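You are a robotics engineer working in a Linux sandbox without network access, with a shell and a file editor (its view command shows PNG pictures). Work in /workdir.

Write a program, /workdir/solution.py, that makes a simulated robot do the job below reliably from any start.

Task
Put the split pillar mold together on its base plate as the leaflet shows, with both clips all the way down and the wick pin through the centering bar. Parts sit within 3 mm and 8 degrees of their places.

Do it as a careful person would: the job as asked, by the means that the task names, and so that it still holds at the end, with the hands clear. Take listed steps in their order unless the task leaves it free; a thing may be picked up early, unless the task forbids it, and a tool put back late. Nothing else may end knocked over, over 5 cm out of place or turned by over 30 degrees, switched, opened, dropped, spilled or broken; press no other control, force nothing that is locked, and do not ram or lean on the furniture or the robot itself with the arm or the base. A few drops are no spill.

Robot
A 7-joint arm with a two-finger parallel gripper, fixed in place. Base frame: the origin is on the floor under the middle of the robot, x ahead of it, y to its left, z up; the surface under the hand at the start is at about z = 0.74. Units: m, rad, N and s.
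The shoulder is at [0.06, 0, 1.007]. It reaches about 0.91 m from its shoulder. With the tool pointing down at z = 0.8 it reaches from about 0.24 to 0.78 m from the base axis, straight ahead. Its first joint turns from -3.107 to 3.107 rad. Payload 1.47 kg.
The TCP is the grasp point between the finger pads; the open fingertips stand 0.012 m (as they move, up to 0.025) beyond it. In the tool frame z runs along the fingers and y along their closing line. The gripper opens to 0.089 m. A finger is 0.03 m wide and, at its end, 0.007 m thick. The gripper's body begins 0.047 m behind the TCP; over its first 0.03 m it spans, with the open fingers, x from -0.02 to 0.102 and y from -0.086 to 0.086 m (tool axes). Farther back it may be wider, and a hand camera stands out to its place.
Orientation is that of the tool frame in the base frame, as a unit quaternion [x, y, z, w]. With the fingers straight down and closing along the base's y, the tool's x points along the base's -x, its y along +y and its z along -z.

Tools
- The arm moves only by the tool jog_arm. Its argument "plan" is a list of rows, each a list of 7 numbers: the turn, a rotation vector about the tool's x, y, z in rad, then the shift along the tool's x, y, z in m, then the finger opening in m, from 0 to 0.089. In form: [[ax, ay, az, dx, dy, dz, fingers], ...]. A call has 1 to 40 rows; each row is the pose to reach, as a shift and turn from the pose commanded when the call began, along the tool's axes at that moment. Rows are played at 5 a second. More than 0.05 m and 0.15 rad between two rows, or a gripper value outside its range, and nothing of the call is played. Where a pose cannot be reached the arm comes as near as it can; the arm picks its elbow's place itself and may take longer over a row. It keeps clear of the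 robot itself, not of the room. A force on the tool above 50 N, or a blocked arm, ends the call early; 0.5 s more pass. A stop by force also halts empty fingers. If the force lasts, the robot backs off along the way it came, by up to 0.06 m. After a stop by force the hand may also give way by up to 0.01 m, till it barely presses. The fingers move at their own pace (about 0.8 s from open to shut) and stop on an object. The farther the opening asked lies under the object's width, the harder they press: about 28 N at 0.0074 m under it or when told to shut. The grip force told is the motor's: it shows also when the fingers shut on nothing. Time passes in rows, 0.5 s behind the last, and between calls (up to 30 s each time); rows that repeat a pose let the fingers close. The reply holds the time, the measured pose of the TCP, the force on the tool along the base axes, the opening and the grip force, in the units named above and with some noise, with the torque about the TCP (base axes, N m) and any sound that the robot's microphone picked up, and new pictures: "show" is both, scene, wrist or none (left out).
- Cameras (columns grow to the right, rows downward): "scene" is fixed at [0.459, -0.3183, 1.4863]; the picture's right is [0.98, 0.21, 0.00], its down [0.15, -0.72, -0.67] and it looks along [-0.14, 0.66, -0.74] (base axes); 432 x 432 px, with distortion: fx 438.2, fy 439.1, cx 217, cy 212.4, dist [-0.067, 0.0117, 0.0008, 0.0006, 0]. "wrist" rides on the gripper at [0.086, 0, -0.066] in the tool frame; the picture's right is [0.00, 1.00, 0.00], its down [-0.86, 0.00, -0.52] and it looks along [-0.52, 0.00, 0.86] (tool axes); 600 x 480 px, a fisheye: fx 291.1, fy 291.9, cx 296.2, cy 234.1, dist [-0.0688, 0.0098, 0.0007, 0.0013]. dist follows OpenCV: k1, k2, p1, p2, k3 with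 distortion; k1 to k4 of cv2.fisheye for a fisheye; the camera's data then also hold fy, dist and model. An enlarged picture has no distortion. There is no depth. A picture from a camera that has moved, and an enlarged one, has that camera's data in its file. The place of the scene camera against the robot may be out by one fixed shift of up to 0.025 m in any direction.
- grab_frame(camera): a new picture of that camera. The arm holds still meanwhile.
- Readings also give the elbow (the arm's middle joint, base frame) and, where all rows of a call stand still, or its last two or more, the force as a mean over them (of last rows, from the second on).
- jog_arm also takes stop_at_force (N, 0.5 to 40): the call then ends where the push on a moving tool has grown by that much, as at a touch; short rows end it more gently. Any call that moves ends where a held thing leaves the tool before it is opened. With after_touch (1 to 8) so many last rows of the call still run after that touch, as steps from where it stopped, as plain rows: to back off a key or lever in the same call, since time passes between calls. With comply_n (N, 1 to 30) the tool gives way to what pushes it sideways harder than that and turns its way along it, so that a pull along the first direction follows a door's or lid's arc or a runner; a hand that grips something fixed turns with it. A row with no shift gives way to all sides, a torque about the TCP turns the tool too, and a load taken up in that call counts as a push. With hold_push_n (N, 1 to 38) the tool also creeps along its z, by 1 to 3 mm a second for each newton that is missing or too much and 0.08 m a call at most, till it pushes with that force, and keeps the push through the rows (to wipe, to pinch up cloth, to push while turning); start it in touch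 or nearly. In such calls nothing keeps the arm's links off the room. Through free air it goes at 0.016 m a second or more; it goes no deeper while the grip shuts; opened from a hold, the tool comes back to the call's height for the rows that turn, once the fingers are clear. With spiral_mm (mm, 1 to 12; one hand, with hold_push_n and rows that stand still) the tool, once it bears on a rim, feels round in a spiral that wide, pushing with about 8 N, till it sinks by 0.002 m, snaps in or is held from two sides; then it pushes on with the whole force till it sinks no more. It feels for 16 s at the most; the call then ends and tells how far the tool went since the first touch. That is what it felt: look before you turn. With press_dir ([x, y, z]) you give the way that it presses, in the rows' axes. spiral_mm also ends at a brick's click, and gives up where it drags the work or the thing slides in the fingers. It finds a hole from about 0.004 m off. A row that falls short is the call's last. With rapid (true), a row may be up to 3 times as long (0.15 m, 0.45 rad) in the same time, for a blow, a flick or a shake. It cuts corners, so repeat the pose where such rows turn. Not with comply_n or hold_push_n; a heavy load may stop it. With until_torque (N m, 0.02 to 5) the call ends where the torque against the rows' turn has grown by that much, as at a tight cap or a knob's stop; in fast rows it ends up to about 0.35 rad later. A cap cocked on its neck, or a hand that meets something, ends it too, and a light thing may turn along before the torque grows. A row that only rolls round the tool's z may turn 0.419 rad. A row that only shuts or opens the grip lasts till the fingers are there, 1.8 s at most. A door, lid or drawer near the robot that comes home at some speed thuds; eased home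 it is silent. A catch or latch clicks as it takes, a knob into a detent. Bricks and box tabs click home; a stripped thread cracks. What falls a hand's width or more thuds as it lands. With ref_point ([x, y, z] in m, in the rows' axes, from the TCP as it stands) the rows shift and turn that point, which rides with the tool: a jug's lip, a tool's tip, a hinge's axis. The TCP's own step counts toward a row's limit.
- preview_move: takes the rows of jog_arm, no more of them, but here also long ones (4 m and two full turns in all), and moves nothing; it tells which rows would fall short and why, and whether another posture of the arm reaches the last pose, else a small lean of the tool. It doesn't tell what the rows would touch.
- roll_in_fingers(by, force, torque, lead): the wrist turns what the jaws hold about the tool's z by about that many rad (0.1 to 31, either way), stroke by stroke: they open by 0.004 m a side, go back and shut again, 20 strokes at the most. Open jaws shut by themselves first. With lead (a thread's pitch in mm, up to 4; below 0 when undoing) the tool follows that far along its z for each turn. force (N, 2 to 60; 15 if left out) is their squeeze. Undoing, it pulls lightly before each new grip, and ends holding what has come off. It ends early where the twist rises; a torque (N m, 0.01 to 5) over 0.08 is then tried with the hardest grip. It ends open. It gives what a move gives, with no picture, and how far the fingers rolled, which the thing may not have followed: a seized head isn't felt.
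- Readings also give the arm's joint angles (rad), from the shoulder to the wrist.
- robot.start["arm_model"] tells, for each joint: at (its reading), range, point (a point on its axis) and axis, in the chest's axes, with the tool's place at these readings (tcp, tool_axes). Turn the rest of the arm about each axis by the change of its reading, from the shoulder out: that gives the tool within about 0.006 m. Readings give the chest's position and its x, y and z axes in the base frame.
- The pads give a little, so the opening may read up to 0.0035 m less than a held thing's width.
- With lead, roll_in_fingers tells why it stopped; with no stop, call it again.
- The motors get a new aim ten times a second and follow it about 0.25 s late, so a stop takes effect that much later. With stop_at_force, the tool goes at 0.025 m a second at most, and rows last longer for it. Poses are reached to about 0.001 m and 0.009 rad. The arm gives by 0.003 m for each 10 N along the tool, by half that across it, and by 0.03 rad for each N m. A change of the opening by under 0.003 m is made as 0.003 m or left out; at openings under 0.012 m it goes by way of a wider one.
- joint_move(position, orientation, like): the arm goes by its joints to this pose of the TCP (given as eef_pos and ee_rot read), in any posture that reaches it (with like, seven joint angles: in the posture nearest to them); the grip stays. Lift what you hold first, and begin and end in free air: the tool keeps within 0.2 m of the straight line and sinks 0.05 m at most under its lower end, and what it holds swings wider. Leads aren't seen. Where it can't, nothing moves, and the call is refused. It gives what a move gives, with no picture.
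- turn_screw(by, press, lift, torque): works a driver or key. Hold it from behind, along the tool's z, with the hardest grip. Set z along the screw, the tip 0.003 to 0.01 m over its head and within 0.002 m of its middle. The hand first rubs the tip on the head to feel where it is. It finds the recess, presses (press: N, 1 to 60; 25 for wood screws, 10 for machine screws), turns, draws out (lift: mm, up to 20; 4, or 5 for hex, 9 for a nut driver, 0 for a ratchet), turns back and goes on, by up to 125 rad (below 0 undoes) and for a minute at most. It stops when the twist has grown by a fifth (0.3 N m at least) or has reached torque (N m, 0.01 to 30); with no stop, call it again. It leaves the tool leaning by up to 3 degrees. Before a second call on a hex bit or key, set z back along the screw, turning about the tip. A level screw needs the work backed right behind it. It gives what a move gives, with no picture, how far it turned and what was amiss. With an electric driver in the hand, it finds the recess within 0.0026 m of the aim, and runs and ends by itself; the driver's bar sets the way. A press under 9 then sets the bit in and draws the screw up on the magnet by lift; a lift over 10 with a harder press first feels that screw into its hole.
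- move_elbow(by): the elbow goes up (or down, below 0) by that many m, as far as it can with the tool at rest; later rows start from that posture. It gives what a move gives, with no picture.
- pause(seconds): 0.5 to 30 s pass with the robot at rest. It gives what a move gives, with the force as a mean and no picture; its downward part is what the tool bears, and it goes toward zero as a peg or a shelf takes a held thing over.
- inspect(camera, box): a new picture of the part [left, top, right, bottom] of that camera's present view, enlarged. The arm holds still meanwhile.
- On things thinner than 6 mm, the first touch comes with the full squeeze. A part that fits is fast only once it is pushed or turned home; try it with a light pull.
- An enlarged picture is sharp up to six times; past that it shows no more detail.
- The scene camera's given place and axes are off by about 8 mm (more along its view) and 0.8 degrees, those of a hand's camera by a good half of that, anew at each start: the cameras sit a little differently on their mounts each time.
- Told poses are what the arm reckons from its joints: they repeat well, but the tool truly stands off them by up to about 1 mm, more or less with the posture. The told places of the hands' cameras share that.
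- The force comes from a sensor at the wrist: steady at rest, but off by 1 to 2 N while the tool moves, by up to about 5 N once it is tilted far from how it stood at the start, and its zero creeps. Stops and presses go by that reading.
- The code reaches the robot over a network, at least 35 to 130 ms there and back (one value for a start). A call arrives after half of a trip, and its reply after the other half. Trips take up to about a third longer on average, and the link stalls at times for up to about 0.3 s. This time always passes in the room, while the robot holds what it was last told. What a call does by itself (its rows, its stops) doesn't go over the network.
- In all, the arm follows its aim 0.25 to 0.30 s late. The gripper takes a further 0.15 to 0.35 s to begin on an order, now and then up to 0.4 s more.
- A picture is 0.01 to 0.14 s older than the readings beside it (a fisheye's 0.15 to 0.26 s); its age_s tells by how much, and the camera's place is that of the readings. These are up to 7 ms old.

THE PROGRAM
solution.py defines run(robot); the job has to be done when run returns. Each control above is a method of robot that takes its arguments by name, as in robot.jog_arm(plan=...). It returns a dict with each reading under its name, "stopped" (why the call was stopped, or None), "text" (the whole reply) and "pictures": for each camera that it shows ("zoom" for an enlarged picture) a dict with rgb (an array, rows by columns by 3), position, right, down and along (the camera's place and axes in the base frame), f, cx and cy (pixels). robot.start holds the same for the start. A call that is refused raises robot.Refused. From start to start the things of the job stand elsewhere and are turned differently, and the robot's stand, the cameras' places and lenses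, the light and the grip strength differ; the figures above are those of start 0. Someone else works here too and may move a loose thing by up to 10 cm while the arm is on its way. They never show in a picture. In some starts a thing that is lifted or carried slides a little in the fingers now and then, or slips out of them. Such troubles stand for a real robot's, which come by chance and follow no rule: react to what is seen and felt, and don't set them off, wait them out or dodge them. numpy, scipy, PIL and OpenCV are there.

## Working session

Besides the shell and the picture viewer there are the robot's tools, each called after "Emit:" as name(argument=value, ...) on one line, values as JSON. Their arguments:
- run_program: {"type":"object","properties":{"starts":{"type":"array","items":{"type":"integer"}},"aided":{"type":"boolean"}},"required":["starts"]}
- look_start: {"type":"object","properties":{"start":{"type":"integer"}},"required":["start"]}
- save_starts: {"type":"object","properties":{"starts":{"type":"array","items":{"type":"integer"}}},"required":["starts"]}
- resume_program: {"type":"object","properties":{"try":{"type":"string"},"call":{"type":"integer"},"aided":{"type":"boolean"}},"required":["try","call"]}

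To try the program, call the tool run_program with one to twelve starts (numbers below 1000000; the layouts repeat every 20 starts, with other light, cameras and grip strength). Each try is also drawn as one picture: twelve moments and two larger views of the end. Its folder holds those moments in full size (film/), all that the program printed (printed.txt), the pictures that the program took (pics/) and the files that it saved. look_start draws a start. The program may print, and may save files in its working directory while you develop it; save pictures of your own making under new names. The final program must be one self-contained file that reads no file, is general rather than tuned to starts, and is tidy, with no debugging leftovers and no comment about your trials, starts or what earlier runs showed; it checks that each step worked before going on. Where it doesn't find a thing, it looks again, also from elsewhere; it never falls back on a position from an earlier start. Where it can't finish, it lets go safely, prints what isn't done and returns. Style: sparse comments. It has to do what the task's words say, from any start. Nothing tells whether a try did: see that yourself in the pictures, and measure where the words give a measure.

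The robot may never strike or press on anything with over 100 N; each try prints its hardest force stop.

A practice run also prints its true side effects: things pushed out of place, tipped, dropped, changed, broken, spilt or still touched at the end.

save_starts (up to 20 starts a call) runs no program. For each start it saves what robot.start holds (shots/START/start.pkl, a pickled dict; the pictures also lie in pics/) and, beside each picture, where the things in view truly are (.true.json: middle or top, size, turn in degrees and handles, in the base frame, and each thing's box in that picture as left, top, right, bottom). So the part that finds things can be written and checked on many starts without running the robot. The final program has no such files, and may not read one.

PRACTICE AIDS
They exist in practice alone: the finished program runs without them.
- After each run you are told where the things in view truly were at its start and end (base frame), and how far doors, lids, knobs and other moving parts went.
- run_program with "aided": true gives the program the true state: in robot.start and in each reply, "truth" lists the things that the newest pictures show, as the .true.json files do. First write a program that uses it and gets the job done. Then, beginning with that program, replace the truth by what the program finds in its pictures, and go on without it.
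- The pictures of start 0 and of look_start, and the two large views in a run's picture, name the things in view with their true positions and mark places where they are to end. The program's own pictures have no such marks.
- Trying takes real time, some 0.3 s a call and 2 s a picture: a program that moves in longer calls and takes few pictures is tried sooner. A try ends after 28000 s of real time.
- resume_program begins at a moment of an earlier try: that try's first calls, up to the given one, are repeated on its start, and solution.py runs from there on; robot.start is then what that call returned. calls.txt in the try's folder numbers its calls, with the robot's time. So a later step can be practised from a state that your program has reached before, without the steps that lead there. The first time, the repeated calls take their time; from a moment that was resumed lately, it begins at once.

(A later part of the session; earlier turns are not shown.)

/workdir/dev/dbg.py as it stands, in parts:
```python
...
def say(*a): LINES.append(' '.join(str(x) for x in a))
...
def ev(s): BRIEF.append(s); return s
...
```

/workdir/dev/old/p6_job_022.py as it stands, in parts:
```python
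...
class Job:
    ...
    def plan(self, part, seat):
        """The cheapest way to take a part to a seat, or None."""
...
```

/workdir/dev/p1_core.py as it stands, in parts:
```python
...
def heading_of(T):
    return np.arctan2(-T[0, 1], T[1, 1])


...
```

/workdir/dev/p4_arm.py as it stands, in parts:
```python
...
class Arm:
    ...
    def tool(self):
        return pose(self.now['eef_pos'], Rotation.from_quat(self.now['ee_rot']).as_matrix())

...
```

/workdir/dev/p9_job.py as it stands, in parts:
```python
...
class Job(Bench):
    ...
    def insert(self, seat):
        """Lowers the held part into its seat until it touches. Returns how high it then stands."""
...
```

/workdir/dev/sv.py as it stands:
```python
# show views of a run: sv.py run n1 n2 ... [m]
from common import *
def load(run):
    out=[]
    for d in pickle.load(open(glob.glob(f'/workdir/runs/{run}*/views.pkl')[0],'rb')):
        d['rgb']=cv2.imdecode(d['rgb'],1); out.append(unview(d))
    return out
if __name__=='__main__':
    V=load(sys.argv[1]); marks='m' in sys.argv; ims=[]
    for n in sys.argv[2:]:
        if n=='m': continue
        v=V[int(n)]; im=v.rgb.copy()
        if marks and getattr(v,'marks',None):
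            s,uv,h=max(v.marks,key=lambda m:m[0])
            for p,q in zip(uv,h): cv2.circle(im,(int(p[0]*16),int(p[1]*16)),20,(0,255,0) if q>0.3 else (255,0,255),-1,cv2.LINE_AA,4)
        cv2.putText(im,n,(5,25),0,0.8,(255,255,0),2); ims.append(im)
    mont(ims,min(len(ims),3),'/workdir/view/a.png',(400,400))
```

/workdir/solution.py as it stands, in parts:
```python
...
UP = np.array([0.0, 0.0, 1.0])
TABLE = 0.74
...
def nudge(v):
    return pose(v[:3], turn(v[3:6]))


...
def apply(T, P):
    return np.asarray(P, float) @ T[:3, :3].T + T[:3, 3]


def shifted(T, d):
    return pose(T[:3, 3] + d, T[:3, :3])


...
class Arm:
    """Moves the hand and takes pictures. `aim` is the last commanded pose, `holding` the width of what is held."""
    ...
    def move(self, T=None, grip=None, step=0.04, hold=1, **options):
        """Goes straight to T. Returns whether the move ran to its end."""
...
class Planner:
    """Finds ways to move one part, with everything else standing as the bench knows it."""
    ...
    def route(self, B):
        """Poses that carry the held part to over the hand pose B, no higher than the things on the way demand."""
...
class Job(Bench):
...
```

View /workdir/runs/026_start23/film.png

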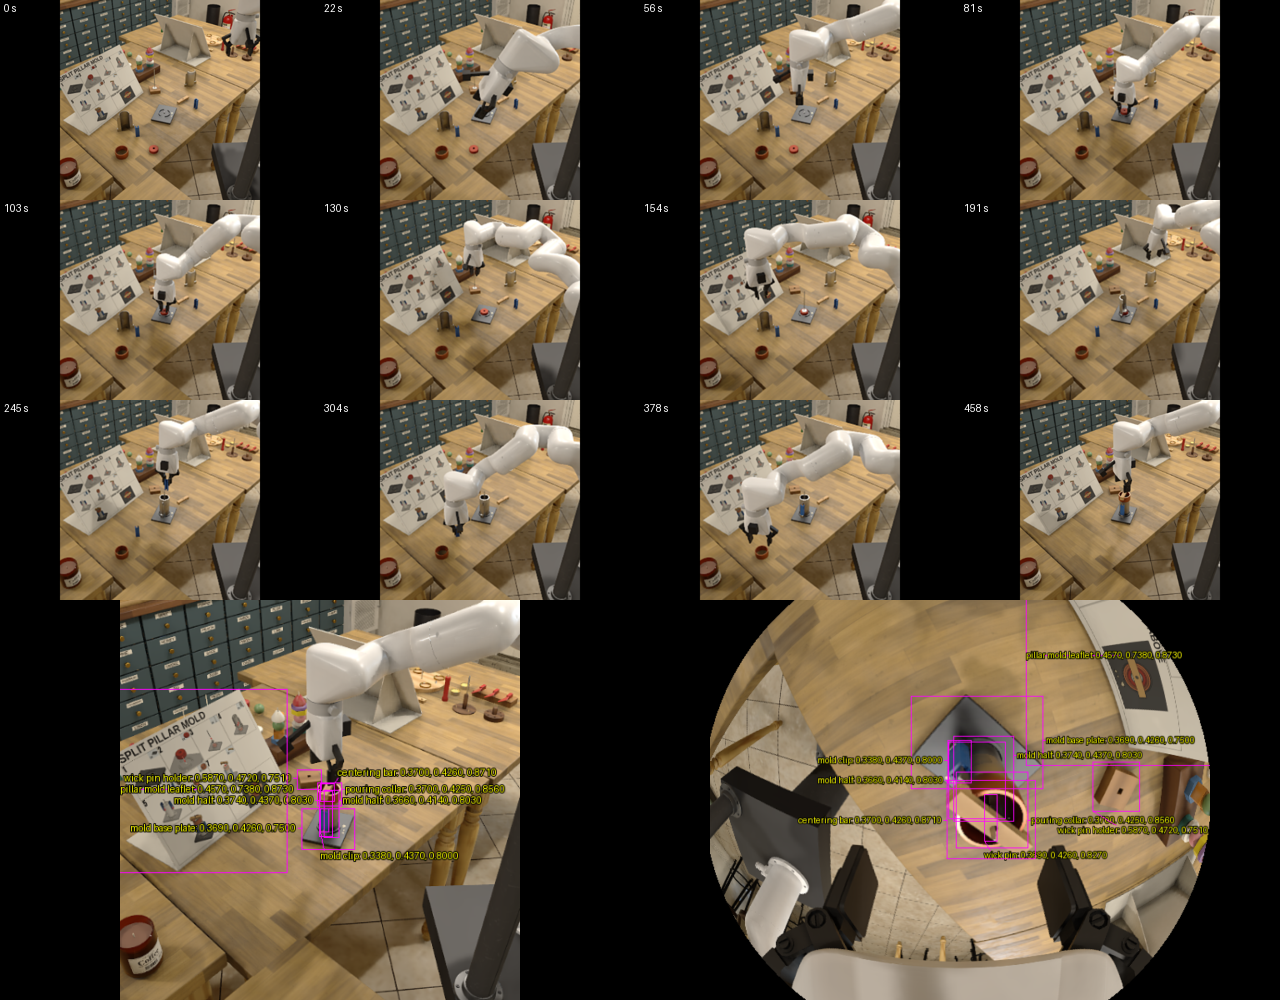

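```bash
cd /workdir && for r in 026_start24 026_start35; do grep -B4 -A12 SLIP runs/$r/trace.txt | cut -c1-230 | grep -v "see base"; echo; done; grep -h -B2 -A2 "TRAVEL\|no route" runs/026_start26/trace.txt | cut -c1-250
```

```text
   68 play True z 0.7690 F [0.1, 0.0, -0.1] o 0.0560   
   72 see_held True o 0.0388 at [-0.4  1.2 29.2] axis [ 0.  -0.1] bias -0.9 #21 0.81/71 
   45 pick o 0.0388 
   74 route z 0.791..0.853 n 26 
   76 SLIP seal [299.1 587.6 791.3] 0.0 tilt 180 stopped in row 5: the held thing left the tool; the commanded pose is now the measured one
   91 matches seal #24 0.58 [253.8 628.1 740. ] -3.7; 0.10 [519.1 619.9 760.2] -74.7 tilt 90; 0.09 [515.  616.2 740. ] 5.6; 0.07 [ 95.1 416.8 760.2] 113.9 tilt 90 
   91 examine seal 0.71 [254.6 627.3 740. ] 88.7 #28 
   86 find_again again seal [254.6 627.3 740. ] 88.7 (cpu 3)
  108 choose ---- seal seat cost 0.0 lean 0.0 -> 0.0 
  118 see seal True [253.  626.9 740. ] 89.9 #29 0.33/98 0.57/98 
  120 see seal True [252.6 626.6 740. ] 87.3 #30 0.57/100 0.53/100 
  121 play True z 0.7689 F [0.2, 0.1, 0.2] o 0.0560   
  125 see_held True o 0.0391 at [-0.2  1.2 29.3] axis [-0.1 -0.2] bias -1.0 #31 0.82/71 
  108 pick o 0.0391 
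  127 route z 0.791..0.853 n 25 
  133 see_held True o 0.0391 at [-0.3  1.2 29.4] axis [ 0.3 -0.3] bias 0.2 #32 0.83/71 
--
  244 play True z 0.8507 F [0.2, 0.0, 0.2] o 0.0619   
  248 see_held True o 0.0488 at [-12.8   0.8 111.1] axis [0.1 0.2] bias -1.7 #58 0.70/190 
  233 pick o 0.0488 
  250 route z 0.873..1.026 n 66 
  254 SLIP half [540.5 180.6 873.5] 118.1 tilt 179 stopped in row 16: the held thing left the tool; the commanded pose is now the measured one
  263 inspect_seat wick pin True [-0.3 -0.6  1.8  0.2 -0.   0. ] #63 0.56/163 0.55/163 
  267 inspect_seat half True [-0.   0.1  0.4 -0.3  0.1  1.6] #65 0.72/101 0.73/101 
  274 matches half #67 0.49 [544.5 189.4 740. ] -145.8; 0.20 [341.1 290.1 753. ] 107.3; 0.18 [393.1 274.3 764.2] 110.8 tilt 90; 0.12 [382.8 280.8 740. ] -62.0 tilt 90 
  274 examine half 0.52 [544.5 189.  740. ] -146.0 #71 (cpu 9)
  269 find_again again half [544.5 189.  740. ] -146.0 (cpu 12)
  292 choose ---- half seat cost 3.2 lean 0.0 -> 0.0 
  309 see half True [543.2 190.  740. ] -145.3 #72 0.55/236 0.54/236 
  310 see half True [543. 190. 740.] -145.0 #73 0.52/237 0.51/237 

  187 play True z 0.8472 F [0.0, -0.3, 0.3] o 0.0621   
  191 see_held True o 0.0488 at [ 14.2  -0.1 107.8] axis [-16.9  -0. ] bias -2.0 #48 0.71/199 
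  174 pick o 0.0488 
  193 route z 0.869..0.927 n 19 
  195 SLIP half [720.2 317.7 870. ] 57.8 tilt 162 stopped in row 5: the held thing left the tool; the commanded pose is now the measured one
  205 inspect_seat wick pin True [-0.2 -0.1  1.  -0.1 -0.  -0.2] #51 0.56/164 0.55/164 
  206 inspect_seat half True [ 0.1  0.1  0.9 -0.3 -0.1 -1.7] #53 0.77/101 0.76/101 
  213 matches half #55 0.54 [780.9 302.1 740. ] 130.3; 0.19 [479.4 382.7 753. ] -135.2; 0.18 [879.3 482.  740. ] -135.0 tilt 90; 0.17 [893.7 452.6 764.2] 44.3 tilt 90 
  213 examine half 0.73 [780.8 302.4 740. ] 130.5 #59 (cpu 5)
  207 find_again again half [780.8 302.4 740. ] 130.5 (cpu 7)
  231 choose ---- half seat cost 6.8 lean 17.0 -> 17.0 
  244 see half True [781.4 302.9 740. ] 130.2 #60 0.61/241 0.61/241 
  246 see half True [781.1 302.5 740. ] 130.2 #61 0.60/241 0.60/241 
  247 play True z 0.8470 F [0.3, 0.0, 0.4] o 0.0616   

jump refused it found no way there; nothing moved [1.688, -0.442, 0.045, 2.41, 0.037, 0.632, -0.026] [ 2.  -0.4  0.   2.4  0.   0.6 -0. ]
   18 travel TRAVEL FAILED [-147.4  410.7 1060. ] -63.2 tilt 149 None 
jump refused it found no way there; nothing moved [1.703, -0.099, 0.115, 1.855, 0.012, 1.386, -0.01] [ 2.  -0.4  0.   2.4  0.   0.6 -0. ]
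   20 travel TRAVEL FAILED [-147.4  410.7 1060. ] -63.2 tilt 149 None 
   20 detect base plate [214.8 455.8 740. ] 133.0 
   20 calibrate [-0.4  4.5  2.4 -3.5 -0.4 -5.4  8.6  3.   1.9] #16 0.71/1194 
--
  179 see_held True o 0.0488 at [ -3.6  -0.6 111.3] axis [-5.8  0.1] bias -1.1 #46 0.67/193 
  165 pick o 0.0488 
  181 route no route 
  191 see_held True o 0.0488 at [ -4.8  -0.5 112.8] axis [-4.9  0. ] bias -1.1 #47 0.45/193 0.45/193 0.25/213 0.09/197 0.21/187 0.14/179 0.14/187 
  191 see base plate True [213.8 460.  740. ] 133.1 #48 0.80/98 0.80/98 
```

```bash
cd /workdir/dev && cat > inj.py <<'EOF'


# ---- development only: let parts go on the way
RNG = None
_follow, _carry = Arm.follow, Job.carry
def _inj_carry(self, H):
    global RNG
    RNG = RNG or np.random.default_rng(int(self.arm.robot.start['pictures']['scene']['rgb'].sum()) + SEED)
    part = self.held
    if not getattr(part, 'let', 0) and self.plan.seat and part.kind in KINDS and RNG.random() < CHANCE:
        part.let = 1
        path = Planner(self, part).route(H)
        if path:
            n = max(2, int(len(path) * RNG.uniform(*SPAN)))
            _follow(self.arm, path[:n])
            self.arm.move(shifted(self.arm.aim, UP * RNG.uniform(*LIFT)) @ nudge(np.r_[0, 0, 0, RNG.normal(0, TILT, 2), 0]))
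            low = apply(self.arm.tool @ self.in_hand, part.kind.corners)[:, 2].min() - TABLE
            self.arm.move(grip=self.plan.grip.gap, hold=3)
            say(ev('LET %s %d/%d h%.0f' % (part.kind.name, n, len(path), low * 1e3)))
            raise Slipped
    part.let = 1
    return _carry(self, H)
Job.carry = _inj_carry
EOF
cat > build.sh <<'EOF'
#!/bin/bash
cd /workdir/dev
if [ "$1" = final ]; then cat p[0-9]_*.py > ../solution.py
elif [ "$1" = inj ]; then (cat p[0-9]_*.py dbg.py inj.py; echo "$2") > ../solution.py
else cat p[0-9]_*.py dbg.py > ../solution.py; fi
python3 -m py_compile ../solution.py && wc -l ../solution.py
EOF
./build.sh inj "SEED, CHANCE, SPAN, LIFT, TILT, KINDS = 0, 0.7, (0.1, 0.9), (0, 0.03), 0.15, (SEAL, PIN, HALF, CLIP, COLLAR, BAR)"
```

```text
1806 ../solution.py
```

Emit:
run_program(starts=[0,2,12,14], aided=true)

```text
start 0: the program ran to its end; ended at 1108 s after 759 calls; force stops 3, the hardest at 83 N; side effects: none; picture: runs/027_start0/film.png
truly, at the start (base frame, m): mold base plate middle [0.394, 0.378, 0.75], turned -147.0 degrees; mold seal middle [0.195, 0.315, 0.748], turned -1.0 degrees; wick pin middle [0.597, 0.264, 0.82], turned -56.0 degrees; mold half middle [0.24, 0.456, 0.79], turned -23.0 degrees; mold half middle [0.546, 0.179, 0.79], turned 87.0 degrees; mold clip middle [0.349, 0.194, 0.769], turned -90.0 degrees; mold clip middle [0.178, 0.495, 0.769], turned 143.0 degrees; pouring collar middle [0.119, 0.563, 0.754], turned 176.0 degrees; centering bar middle [0.626, 0.057, 0.748], turned -110.0 degrees; fall candle middle [-0.045, 0.719, 0.824], turned -41.0 degrees; pillar mold leaflet middle [0.468, 0.639, 0.873], turned -44.0 degrees
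truly, at the end (base frame, m): mold base plate middle [0.394, 0.378, 0.75], turned -147.0 degrees; wick pin middle [0.394, 0.378, 0.827], turned 92.0 degrees; mold half middle [0.401, 0.369, 0.803], turned -147.0 degrees; mold half middle [0.388, 0.389, 0.803], turned 33.0 degrees; mold clip middle [0.423, 0.398, 0.8], turned 33.0 degrees; mold clip middle [0.366, 0.361, 0.8], turned -146.0 degrees; pouring collar middle [0.394, 0.379, 0.856], turned -60.0 degrees; centering bar middle [0.394, 0.379, 0.871], turned 33.0 degrees; pillar mold leaflet middle [0.468, 0.639, 0.873], turned -44.0 degrees; wick pin holder middle [0.597, 0.264, 0.751], turned -56.0 degrees; sample candle pair middle [0.771, 0.46, 0.834], turned 135.0 degrees
The wick pin slipped out of the fingers; looking for it.
The clip slipped out of the fingers; looking for it.
The clip slipped out of the fingers; looking for it.
The collar slipped out of the fingers; looking for it.
The centering bar slipped out of the fingers; looking for it.
The mold is put together.
LET wick pin 6/14 h46; SLIP wick pin; again wick pin; aside; LET clip 16/53 h69; SLIP clip; again clip; aside; TRAVEL FAILED; TRAVEL FAILED; TRAVEL FAILED; aside; LET clip 11/20 h48; SLIP clip; again clip; aside; no route; LET collar 17/24 h141; SLIP collar; again collar; aside; LET centering bar 10/27 h41; SLIP centering bar; again centering bar; aside; no route | real 1008 s

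start 2: the program ran to its end; ended at 434 s after 304 calls; force stops 0; side effects: none; picture: runs/027_start2/film.png
truly, at the start (base frame, m): mold base plate middle [0.373, 0.152, 0.75], turned 150.0 degrees; mold seal middle [0.581, 0.039, 0.748], turned -47.0 degrees; wick pin middle [0.488, -0.034, 0.82], turned -115.0 degrees; mold half middle [0.498, 0.262, 0.79], turned -94.0 degrees; mold half middle [0.463, -0.267, 0.79], turned 95.0 degrees; mold clip middle [0.435, -0.109, 0.769], turned -75.0 degrees; mold clip middle [0.307, 0.32, 0.769], turned 98.0 degrees; pouring collar middle [0.514, 0.166, 0.754], turned -119.0 degrees; centering bar middle [0.393, 0.003, 0.748], turned 51.0 degrees; wick pin holder middle [0.488, -0.034, 0.751], turned -115.0 degrees
truly, at the end (base frame, m): mold base plate middle [0.373, 0.152, 0.75], turned 150.0 degrees; wick pin middle [0.373, 0.152, 0.827], turned -104.0 degrees; mold half middle [0.379, 0.163, 0.803], turned -30.0 degrees; mold half middle [0.419, 0.014, 0.752], turned 146.0 degrees; mold clip middle [0.418, -0.241, 0.769], turned 55.0 degrees; mold clip middle [0.307, 0.32, 0.769], turned 98.0 degrees; pouring collar middle [0.514, 0.166, 0.754], turned -119.0 degrees; centering bar middle [0.406, -0.009, 0.748], turned 60.0 degrees; wick pin holder middle [0.488, -0.034, 0.751], turned -115.0 degrees; sample candle pair middle [0.77, -0.12, 0.834], turned 90.0 degrees
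The seal slipped out of the fingers; looking for it.
The half slipped out of the fingers; looking for it.
Stopped: the hand cannot get at the half
Not in place: half, clip, clip, collar, centering bar
LET seal 16/26 h41; SLIP seal; again seal; LET half 13/21 h56; SLIP half; TRAVEL FAILED; TRAVEL FAILED; again half; aside; unseen centering bar; again centering bar; NOT PICKED centering bar; aside | real 392 s

start 12: the program ran to its end; ended at 1123 s after 786 calls; force stops 0; side effects: none; picture: runs/027_start12/film.png
truly, at the start (base frame, m): mold base plate middle [0.412, -0.076, 0.75], turned -21.0 degrees; mold seal middle [0.398, 0.127, 0.748], turned -65.0 degrees; wick pin middle [0.6, -0.229, 0.82], turned -86.0 degrees; mold half middle [0.553, 0.158, 0.79], turned -73.0 degrees; mold half middle [0.527, -0.214, 0.79], turned 85.0 degrees; mold clip middle [0.525, -0.117, 0.769], turned -67.0 degrees; mold clip middle [0.475, 0.137, 0.769], turned 80.0 degrees; pouring collar middle [0.579, 0.335, 0.754], turned 173.0 degrees; centering bar middle [0.599, -0.023, 0.748], turned -53.0 degrees; wick pin holder middle [0.6, -0.229, 0.751], turned -86.0 degrees
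truly, at the end (base frame, m): mold base plate middle [0.412, -0.076, 0.75], turned -21.0 degrees; mold seal middle [0.411, -0.076, 0.761], turned -73.0 degrees; wick pin middle [0.411, -0.076, 0.827], turned -84.0 degrees; mold half middle [0.407, -0.087, 0.803], turned 158.0 degrees; mold half middle [0.416, -0.065, 0.803], turned -22.0 degrees; mold clip middle [0.443, -0.088, 0.8], turned -20.0 degrees; mold clip middle [0.381, -0.063, 0.8], turned 158.0 degrees; pouring collar middle [0.412, -0.076, 0.856], turned -177.0 degrees; centering bar middle [0.411, -0.077, 0.871], turned 159.0 degrees; wick pin holder middle [0.6, -0.229, 0.751], turned -86.0 degrees
The seal slipped out of the fingers; looking for it.
The half slipped out of the fingers; looking for it.
The half slipped out of the fingers; looking for it.
The clip slipped out of the fingers; looking for it.
The centering bar slipped out of the fingers; looking for it.
The mold is put together.
LET seal 3/11 h30; SLIP seal; again seal; LET half 5/14 h23; SLIP half; again half; aside; LET half 46/56 h36; SLIP half; again half; aside; STOP 426s  the arm was blocked (forearm on ; again half; aside; aside; LET clip 5/20 h25; SLIP clip; again clip; unseen centering bar; again centering bar; NOT PICKED centering bar; LET centering bar 18/24 h133; SLIP centering bar; again centering bar; aside; aside; no route | real 1017 s

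start 14: the program ran to its end; ended at 872 s after 632 calls; force stops 0; side effects: none; picture: runs/027_start14/film.png
truly, at the start (base frame, m): mold base plate middle [0.569, -0.012, 0.75], turned -21.0 degrees; mold seal middle [0.475, -0.131, 0.748], turned 9.0 degrees; wick pin middle [0.648, -0.171, 0.82], turned -55.0 degrees; mold half middle [0.48, 0.188, 0.79], turned -77.0 degrees; mold half middle [0.454, -0.259, 0.79], turned 65.0 degrees; mold clip middle [0.521, -0.192, 0.769], turned -107.0 degrees; mold clip middle [0.367, 0.167, 0.769], turned 102.0 degrees; pouring collar middle [0.54, 0.38, 0.754], turned -36.0 degrees; centering bar middle [0.372, 0.051, 0.748], turned -93.0 degrees
truly, at the end (base frame, m): mold base plate middle [0.569, -0.012, 0.75], turned -21.0 degrees; wick pin middle [0.57, -0.012, 0.827], turned -60.0 degrees; mold half middle [0.573, 0.0, 0.803], turned -21.0 degrees; mold half middle [0.564, -0.023, 0.803], turned 159.0 degrees; mold clip middle [0.537, 0.001, 0.8], turned 159.0 degrees; mold clip middle [0.6, -0.024, 0.8], turned -21.0 degrees; pouring collar middle [0.569, -0.012, 0.856], turned -4.0 degrees; centering bar middle [0.569, -0.012, 0.871], turned -21.0 degrees; wick pin holder middle [0.648, -0.171, 0.751], turned -55.0 degrees; sample candle pair middle [0.82, -0.17, 0.834], turned 90.0 degrees; pillar mold leaflet middle [0.826, 0.181, 0.873], turned -94.0 degrees
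The seal slipped out of the fingers; looking for it.
The clip slipped out of the fingers; looking for it.
The clip slipped out of the fingers; looking for it.
The collar slipped out of the fingers; looking for it.
The centering bar slipped out of the fingers; looking for it.
The mold is put together.
LET seal 7/9 h34; SLIP seal; again seal; LET clip 14/17 h125; SLIP clip; again clip; aside; LET clip 32/44 h29; SLIP clip; again clip; aside; LET collar 21/31 h84; SLIP collar; again collar; LET centering bar 5/24 h26; SLIP centering bar; again centering bar | real 826 s
```

```bash
cd /workdir && grep -v "see base" runs/027_start0/trace.txt | grep -A42 "LET clip 16" | cut -c1-250; echo; grep -n "force" runs/027_start0/calls.txt | head; tail -3 runs/027_start0/calls.txt | cut -c1-300
```

```text
LET clip 16/53 h69
  359 SLIP clip [354.9 291.2 864.6] -24.7 tilt 176 None
  367 inspect_seat half True [ 0.1  0.1  0.3 -0.3 -0.1  0. ] #79 0.59/101 0.59/101 
  368 inspect_seat half True [-0.1  0.1  0.6 -0.   0.1 -0.1] #81 0.62/101 0.62/101 
  376 matches clip #83 0.61 [330.2 220.1 746.3] 69.7 tilt 90; 0.56 [349.9 274.5 746.3] 70.3 tilt 90; 0.36 [348.  275.3 748.7] -20.2 tilt 90; 0.31 [335.2 234.1 746.3] 69.4 tilt 90 
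  376 examine clip 0.69 [330.7 220.  746.3] 69.7 tilt 90 #87 (cpu 6)
  370 find_again again clip [330.7 220.  746.3] 69.7 tilt 90 (cpu 9)
  394 choose ---- clip aside cost 4.9 lean 11.0 -> 79.0 
  411 see clip True [331.  221.3 746.3] 69.7 tilt 90 #88 0.62/271 0.62/271 
  413 see clip True [330.8 220.3 746.3] 69.7 tilt 90 #89 0.62/271 0.68/271 
  414 play True z 0.7685 F [0.0, -0.4, -0.4] o 0.0278   
  418 see_held True o 0.0178 at [18.6  0.  18.8] axis [-56.1   0.1] bias -1.3 #90 0.67/179 
  394 pick o 0.0178 
  420 route z 0.791..0.839 n 37 
  432 play False z 0.7831 F [0.6, -1.1, -0.5] o 0.0178 stopped in row 14: the force on the tool changed by as much as was ask  
  444 travel TRAVEL FAILED [464.   76.6 950. ] 0.0 tilt 180 the force on the tool passed its limit at 61 N (the readings are from after the stop); the commanded pose is now the measured one 
  446 travel TRAVEL FAILED [ 500.5   91.1 1070. ] 0.0 tilt 180 the force on the tool passed its limit at 61 N (the readings are from after the stop); the commanded pose is now the measured one 
  447 travel TRAVEL FAILED [464.   76.6 950. ] 0.0 tilt 180 the force on the tool passed its limit at 83 N (the readings are from after the stop); the commanded pose is now the measured one 
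  444 examine clip 0.72 [523.  157.2 746.3] -132.4 tilt 90 #93 (cpu 5)
  464 choose ---- clip aside cost 4.5 lean 11.0 -> 79.0 
  475 see clip True [523.  156.9 746.3] -132.5 tilt 90 #94 0.65/271 0.65/271 
  477 see clip True [522.9 156.6 746.3] -132.6 tilt 90 #95 0.69/271 0.69/271 
  478 play True z 0.7689 F [0.1, -0.4, -0.6] o 0.0278   
  482 see_held True o 0.0178 at [18.3 -0.  19.2] axis [-56.1   0. ] bias -1.0 #96 0.62/179 
  464 pick o 0.0178 
  484 route z 0.791..0.838 n 17 
  490 play False z 0.7832 F [0.5, -1.0, -0.8] o 0.0178 stopped in row 14: the force on the tool changed by as much as was ask  
  502 examine clip 0.78 [485.8 121.7 740. ] 50.7 #100 (cpu 7)
  521 choose ---- clip seat cost 2.6 lean 0.0 -> 0.0 
  534 see clip True [177.  495.6 740. ] 143.4 #101 0.82/199 0.82/199 
  536 see clip True [177.  495.7 740. ] 143.1 #102 0.80/199 0.80/199 
  537 play True z 0.7950 F [0.2, -0.1, -0.7] o 0.0314   
  542 see_held True o 0.0178 at [-8.3 -0.  55.1] axis [-0.   0.1] bias -0.5 #103 0.75/101 
  521 pick o 0.0178 
  544 route z 0.817..0.930 n 20 
LET clip 11/20 h48
  550 SLIP clip [277.9 347.8 844.6] -26.2 tilt 171 None
  559 inspect_seat half True [ 0.1  0.1  0.3 -0.2 -0.1 -0.1] #106 0.59/101 0.59/101 
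  561 inspect_seat half True [-0.1  0.1  0.3 -0.1  0.  -0.2] #108 0.62/101 0.62/101 
  568 matches clip #110 0.64 [241.8 330.9 746.3] -19.5 tilt 90; 0.31 [242.6 333.4 748.7] -109.5 tilt 90; 0.25 [234.5 333.6 746.3] -19.4 tilt 90; 0.23 [257.7 325.1 746.3] -19.7 tilt 90 
  568 examine clip 0.68 [241.9 330.6 746.3] -19.5 tilt 90 #114 (cpu 7)
  562 find_again again clip [241.9 330.6 746.3] -19.5 tilt 90 (cpu 9)
  586 choose ---- clip aside cost 4.1 lean 11.0 -> 79.0 

757 1105.1 s inspect
758 1105.2 s inspect
759 1107.6 s jog_arm
```

```bash
cd /workdir && grep -v "see base" runs/027_start2/trace.txt | grep -A60 "LET half" | cut -c1-250; echo ======; grep -v "see base" runs/027_start12/trace.txt | grep -A50 "LET half 46" | cut -c1-270
```

```text
LET half 13/21 h56
  247 SLIP half [345.1 -54.3 908.5] -25.6 tilt 177 None
  256 inspect_seat wick pin True [-0.1  0.2  1.3 -0.2 -0.3  0.1] #65 0.54/163 0.54/163 
  265 inspect_seat half True [ 0.   0.1  0.3 -0.1 -0.1 -0.2] #67 0.71/101 0.73/101 
jump refused it found no way there; nothing moved [0.026, -0.806, 0.012, 2.669, 0.002, 1.011, 0.506] [-0.4 -0.9 -0.   2.7 -0.   0.8  0. ]
  266 travel TRAVEL FAILED [ 374.5 -129.5 1060. ] 157.6 tilt 149 None 
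jump refused it found no way there; nothing moved [-0.253, -0.515, -0.017, 2.325, 0.005, 1.059, 0.009] [-0.4 -0.9 -0.   2.7 -0.   0.8  0. ]
  271 travel TRAVEL FAILED [ 374.5 -129.5 1060. ] 157.6 tilt 149 None 
  275 matches half #68 0.41 [390.7 -26.3 740. ] 145.7 tilt 90; 0.27 [391.8 -24.9 764.2] -34.0 tilt 90; 0.18 [418.9 108.2 764.2] 59.6 tilt 90; 0.15 [419.8 110.7 740. ] -119.9 tilt 90 
  275 examine half 0.53 [390.4 -27.4 740. ] 145.5 tilt 90 #72 (cpu 9)
  266 find_again again half [390.4 -27.4 740. ] 145.5 tilt 90 (cpu 11)
  291 choose ---- centering bar aside cost 10.2 lean 0.0 -> 0.0 (cpu 4)
  308 see centering bar unseen centering bar [391.8   3.5 740. ] 51.1 #73 0.18/140 0.21/139 
  317 matches centering bar #75 0.20 [353.8 166.  740. ] 130.0; 0.16 [660.3 193.8 748. ] -89.1 tilt 90; 0.15 [350.5 169.5 756.7] 0.0 tilt 180; 0.14 [372.1 172.9 756.7] -90.0 tilt 180 
  317 examine centering bar 0.29 [388.2 137.3 745. ] 169.8 tilt 13 #79 (cpu 8)
  334 examine centering bar 0.40 [670.9 148.8 744.3] -88.4 tilt 76 #83 (cpu 8)
  312 find_again again centering bar [670.9 148.8 744.3] -88.4 tilt 76 (cpu 18)
  291 pick NOT PICKED centering bar (cpu 18)
  361 choose ---- clip aside cost -4.5 lean 0.0 -> 0.0 (cpu 4)
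  382 see clip True [ 434.7 -108.2  740. ] -74.9 #84 0.86/199 0.86/199 
  384 see clip True [ 434.8 -108.1  740. ] -74.7 #85 0.78/199 0.78/199 
  385 play True z 0.7902 F [0.2, -0.1, 0.0] o 0.0221   
  390 see_held True o 0.0129 at [-0.1  0.5 50.2] axis [-0.   0.2] bias 0.1 #86 0.59/83 
  361 pick o 0.0129 
  392 route z 0.812..0.812 n 21 
  398 play False z 0.7902 F [0.0, 0.1, 0.5] o 0.0129 stopped in row 13: the force on the tool changed by as much as was ask  
  410 examine clip 0.76 [ 418.2 -241.2  740. ] 54.7 #90 (cpu 7)
======
LET half 46/56 h36
  361 SLIP half [571.6 -28.6 891.1] 136.9 tilt 164 None
  369 inspect_seat wick pin True [-0.4 -0.6  2.4  0.1 -0.5 -0.2] #80 0.55/164 0.55/164 
  370 inspect_seat half True [-0.3  0.   1.2  0.5  0.  -1.8] #82 0.67/101 0.67/101 
  378 matches half #84 0.53 [549.   -0.3 764.2] -21.2 tilt 90; 0.17 [404.4 -79.9 740. ] 162.4; 0.16 [547.1   2.5 740. ] 156.2 tilt 90; 0.15 [762.7  68.4 764.2] 179.4 tilt 90 
  378 examine half 0.63 [548.8  -0.2 764.3] -28.5 tilt 90 #88 (cpu 5)
  371 find_again again half [548.8  -0.2 764.3] -28.5 tilt 90 (cpu 7)
  395 choose ---- half aside cost 4.4 lean 13.0 -> 79.0 
  405 see half True [548.3  -0.9 764.3] -28.2 tilt 90 #89 0.43/199 0.43/199 
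  406 see half True [548.4  -0.9 764.3] -28.3 tilt 90 #90 0.41/196 0.41/196 
  408 play True z 0.7736 F [-0.2, -0.2, -0.9] o 0.0860   
  412 see_held True o 0.0721 at [-57.7  -0.2  21.3] axis [56.2 -0.2] bias 0.3 #91 0.32/154 
  395 pick o 0.0721 
  414 route z 0.813..0.940 n 44 
  424 play False z 0.8780 F [-1.7, 0.1, -5.5] o 0.0721 stopped in row 7: the arm was blocked (forearm on something outside);   
  426 play False z 0.8812 F [-1.2, -0.5, -1.9] o 0.0721 stopped in row 8: the arm was blocked (forearm on something outside);   
  429 play True z 0.8825 F [-1.0, -0.6, -1.1] o 0.0864  {'heard': 'thud'} 
  434 examine half 0.13 [ 445.3 -442.   861.6] -108.7 tilt 102 #95 (cpu 8)
  470 matches half #97 0.49 [ 524.1 -460.6  764.2] -119.8 tilt 90; 0.17 [ 540.5 -469.5  764.2] -120.0 tilt 90; 0.15 [ 526.9 -461.9  740. ] 60.7 tilt 90; 0.10 [ 596.6 -493.9  764.2] 70.7 tilt 90 
  470 examine half 0.61 [ 524.  -461.3  764.6] -111.6 tilt 90 #101 (cpu 5)
  454 find_again again half [ 524.  -461.3  764.6] -111.6 tilt 90 (cpu 7)
  489 choose ---- half aside cost 22.2 lean 7.0 -> 0.0 
  503 see half True [ 524.  -462.6  764.6] -111.3 tilt 90 #102 0.55/109 0.55/109 
  505 see half True [ 523.4 -462.   764.6] -111.5 tilt 90 #103 0.74/109 0.74/109 
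  506 play True z 0.7755 F [-0.7, -0.3, -0.7] o 0.0860   
  510 see_held True o 0.0721 at [58.3 -0.6 11. ] axis [-57.3   0. ] bias 0.2 #104 0.74/82 
  489 pick o 0.0721 
  512 route z 0.798..0.801 n 27 
  520 play False z 0.7759 F [-0.5, -0.3, -0.2] o 0.0721 stopped in row 14: the force on the tool changed by as much as was ask  
  530 examine half 0.58 [ 504.6 -474.9  764.5] 36.1 tilt 90 #108 (cpu 5)
  545 choose ---- half aside cost 1.9 lean 63.0 -> 27.0 
  557 see half True [ 504.6 -474.3  764.5] 36.1 tilt 90 #109 0.62/105 0.62/105 
  558 see half True [ 504.8 -474.2  764.5] 36.0 tilt 90 #110 0.68/104 0.68/104 
  560 play True z 0.7688 F [-0.8, -0.8, -0.7] o 0.0860   
  564 see_held True o 0.0721 at [22.6 -0.6 54. ] axis [-26.3   0. ] bias 0.2 #111 0.56/45 
  545 pick o 0.0721 
  566 route z 0.797..0.828 n 20 
  572 play False z 0.7987 F [-0.9, 0.3, 0.7] o 0.0721 stopped in row 14: the force on the tool changed by as much as was ask  
  582 examine half 0.68 [ 456.6 -399.7  740. ] 44.4 #115 (cpu 4)
  598 choose ---- half seat cost 4.9 lean 0.0 -> 0.0 
  607 see half True [ 456.6 -400.2  740. ] 44.5 #116 0.70/234 0.70/234 
  609 see half True [ 456.5 -400.   740. ] 44.4 #117 0.70/236 0.70/236 
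  610 play True z 0.8512 F [-0.6, -0.5, -0.4] o 0.0619   
  614 see_held True o 0.0490 at [-13.1  -0.1 111.4] axis [-0.  -0.2] bias -0.9 #118 0.68/189 
  598 pick o 0.0490 
  616 route z 0.874..0.931 n 28 
  622 see_held True o 0.0490 at [-13.   -0.2 111.3] axis [-0.1 -0.2] bias 0.5 #119 0.60/189 
  624 play True z 0.8937 F [-0.5, 0.0, -1.7] o 0.0490   
  626 see_held True o 0.0490 at [-13.2  -0.1 111.4] axis [-0.  -0.2] bias 0.3 #121 0.58/189 
  627 play True z 0.8810 F [-0.7, -0.4, -1.7] o 0.0490   
  629 play True z 0.8777 F [-0.7, -0.4, -1.3] o 0.0490   
```

```bash
cd /workdir && awk '$2>428 && $2<452' runs/027_start0/calls.txt | cut -c1-200; ls runs/027_start0/film; cat runs/027_start0/printed.txt | head -3; python3 - <<'EOF'
import sys; sys.path.insert(0,'/workdir/dev')
import os; os.chdir('/workdir/dev')
from sv import *
V=load('027_start0')
for n in (90,91,92,93): print(n,V[n].clock,V[n].tool[:3,3],np.degrees(heading_of(V[n].tool)))
EOF
```

```text
300 431.0 s jog_arm
301 432.5 s jog_arm
302 435.9 s jog_arm
303 437.0 s jog_arm
304 438.8 s jog_arm
305 440.7 s jog_arm
306 442.1 s jog_arm
307 444.2 s jog_arm
308 445.9 s joint_move
309 447.1 s joint_move
310 448.4 s joint_move
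311 450.4 s jog_arm
00_0s.png
01_37s.png
02_87s.png
03_126s.png
04_177s.png
05_248s.png
06_386s.png
07_534s.png
08_697s.png
09_816s.png
10_955s.png
11_1108s.png
The wick pin slipped out of the fingers; looking for it.
The clip slipped out of the fingers; looking for it.
The clip slipped out of the fingers; looking for it.
90 418.0 [0.336 0.234 0.768] 69.6000488738015
91 456.8 [0.529 0.097 0.95 ] 149.871417162974
92 460.3 [0.51  0.166 0.95 ] -118.15113245701673
93 464.0 [0.443 0.148 0.95 ] -32.158441729471434
```

View /workdir/runs/027_start0/film.png

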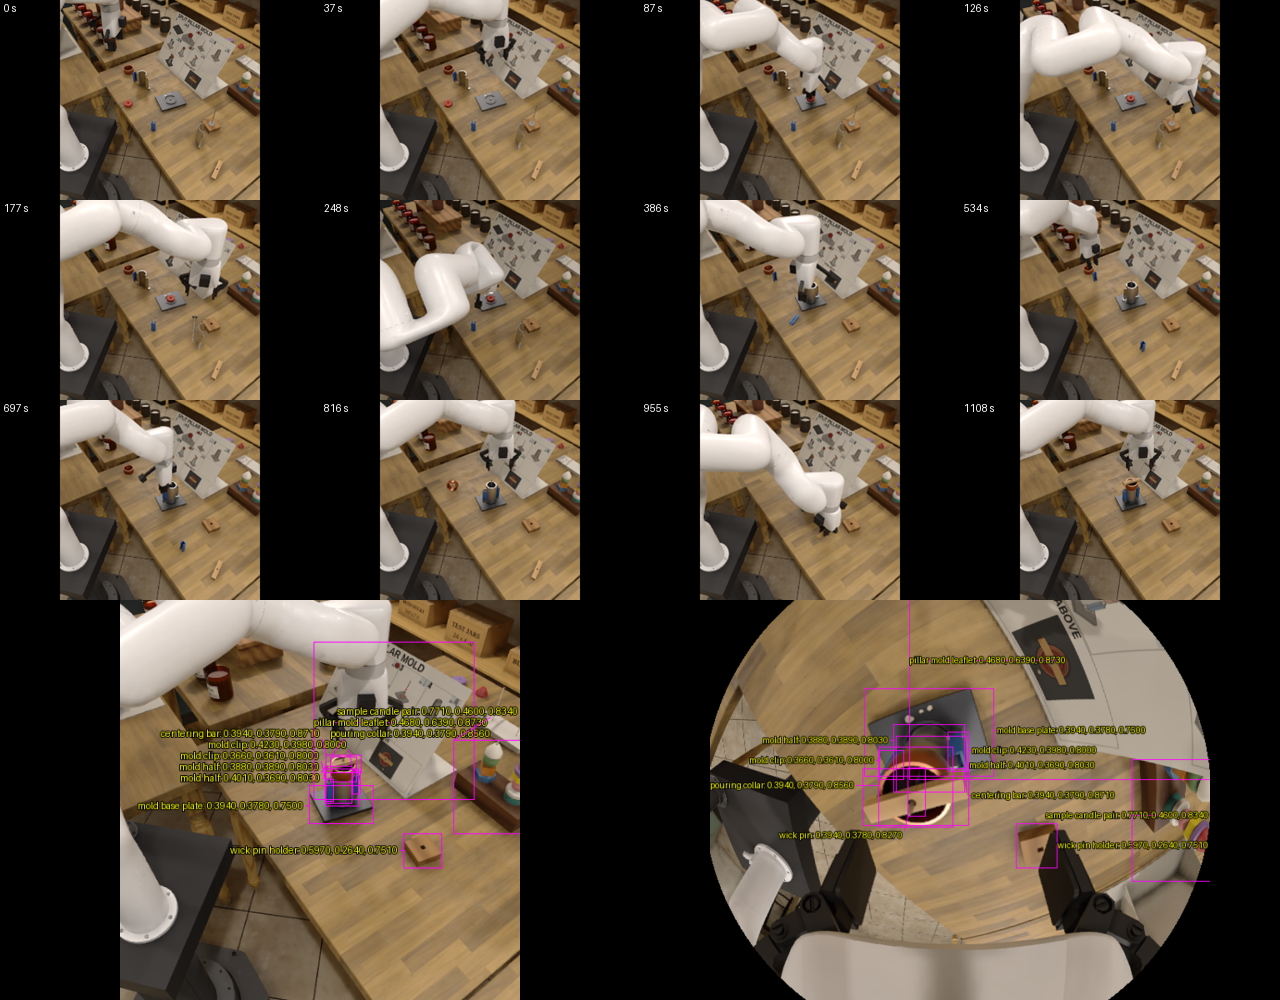

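```bash
cd /workdir/dev && cat p[0-9]_*.py > ../solution.py && cat >> ../solution.py <<'EOF'

def run(robot):
    n = robot.start
    print(n['eef_pos'], n['joint angles'], n['text'][:400])
    r = robot.grab_frame(camera='scene'); r = robot.grab_frame(camera='wrist')
EOF
echo
```

```text
(no output)
```

Emit:
resume_program(try="027_start0", call=308, aided=true)

```text
start 0: the program ran to its end; ended at 446 s after 2 calls; force stops 1, the hardest at 61 N; side effects: none; picture: runs/028_start0/film.png
truly, at the start (base frame, m): mold base plate middle [0.394, 0.378, 0.75], turned -147.0 degrees; mold seal middle [0.195, 0.315, 0.748], turned -1.0 degrees; wick pin middle [0.597, 0.264, 0.82], turned -56.0 degrees; mold half middle [0.24, 0.456, 0.79], turned -23.0 degrees; mold half middle [0.546, 0.179, 0.79], turned 87.0 degrees; mold clip middle [0.349, 0.194, 0.769], turned -90.0 degrees; mold clip middle [0.178, 0.495, 0.769], turned 143.0 degrees; pouring collar middle [0.119, 0.563, 0.754], turned 176.0 degrees; centering bar middle [0.626, 0.057, 0.748], turned -110.0 degrees; fall candle middle [-0.045, 0.719, 0.824], turned -41.0 degrees; pillar mold leaflet middle [0.468, 0.639, 0.873], turned -44.0 degrees
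truly, at the end (base frame, m): mold base plate middle [0.394, 0.378, 0.75], turned -147.0 degrees; wick pin middle [0.394, 0.378, 0.827], turned 92.0 degrees; mold half middle [0.401, 0.368, 0.803], turned -147.0 degrees; mold half middle [0.387, 0.389, 0.803], turned 33.0 degrees; mold clip middle [0.485, 0.121, 0.769], turned 51.0 degrees; mold clip middle [0.178, 0.495, 0.769], turned 143.0 degrees; pouring collar middle [0.119, 0.563, 0.754], turned 176.0 degrees; centering bar middle [0.626, 0.057, 0.748], turned -110.0 degrees; wick pin holder middle [0.597, 0.264, 0.751], turned -56.0 degrees
[0.4892, 0.1086, 0.7527] [-1.166, 0.862, 0.988, 2.428, -1.759, 0.134, 1.232] clock: 445.9
eef_pos: [0.4892, 0.1086, 0.7527]
ee_rot: [0.958, 0.035, 0.19, -0.211]
ft_force: [-5.1, -0.6, 8.7]
moment: [-0.13, 0.14, -0.08]
opening: 0.0847
finger_force: 0.0
joint angles: [-1.166, 0.862, 0.988, 2.428, -1.759, 0.134, 1.232]
elbow: [0.1951, -0.2049, 1.176]
chest position: [-0.0004, -0.0002, 1.0068]
chest axes: [[1.0, 0.0, 0.0003], [0.0, 1.0, 0.0], [-0.0003, 0.0, 1.0]]
stops so far:
```

```bash
cd /workdir && awk '$2>412 && $2<431' runs/027_start12/calls.txt | cut -c1-200
```

```text
309 413.6 s jog_arm
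310 420.9 s jog_arm
311 423.9 s jog_arm
312 425.7 s jog_arm
313 427.8 s jog_arm
314 428.8 s jog_arm
315 430.6 s jog_arm
```

Emit:
resume_program(try="027_start12", call=312, aided=true)

```text
start 12: the program ran to its end; ended at 426 s after 2 calls; force stops 0; side effects: pm half is still touched; pm half is still touched; picture: runs/029_start12/film.png
truly, at the start (base frame, m): mold base plate middle [0.412, -0.076, 0.75], turned -21.0 degrees; mold seal middle [0.398, 0.127, 0.748], turned -65.0 degrees; wick pin middle [0.6, -0.229, 0.82], turned -86.0 degrees; mold half middle [0.553, 0.158, 0.79], turned -73.0 degrees; mold half middle [0.527, -0.214, 0.79], turned 85.0 degrees; mold clip middle [0.525, -0.117, 0.769], turned -67.0 degrees; mold clip middle [0.475, 0.137, 0.769], turned 80.0 degrees; pouring collar middle [0.579, 0.335, 0.754], turned 173.0 degrees; centering bar middle [0.599, -0.023, 0.748], turned -53.0 degrees; wick pin holder middle [0.6, -0.229, 0.751], turned -86.0 degrees
truly, at the end (base frame, m): mold base plate middle [0.412, -0.076, 0.75], turned -21.0 degrees; mold half middle [0.479, -0.438, 0.87], turned -171.0 degrees; mold clip middle [0.525, -0.117, 0.769], turned -67.0 degrees; mold clip middle [0.475, 0.137, 0.769], turned 80.0 degrees; pouring collar middle [0.579, 0.335, 0.754], turned 173.0 degrees; centering bar middle [0.62, -0.023, 0.748], turned -81.0 degrees; sample candle pair middle [0.82, -0.22, 0.834], turned 90.0 degrees; carousel leaflet middle [0.86, -0.622, 0.873], turned 0.0 degrees
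[0.4749, -0.4152, 0.8779] [0.63, 1.611, -1.323, 1.862, 2.957, -0.155, -1.21] clock: 425.7
eef_pos: [0.4749, -0.4152, 0.8779]
ee_rot: [0.578, -0.505, 0.497, 0.405]
ft_force: [-1.7, 0.1, -5.5]
moment: [-0.45, -0.17, 0.27]
opening: 0.0721
finger_force: 27.0
joint angles: [0.63, 1.611, -1.323, 1.862, 2.957, -0.155, -1.21]
elbow: [0.326, 0.1309, 0.9819]
joints allow a turn about the tool's z of: [4.363, -3.316]
the forearm leant on something, up to 38 N
chest position: [-0.0001
```

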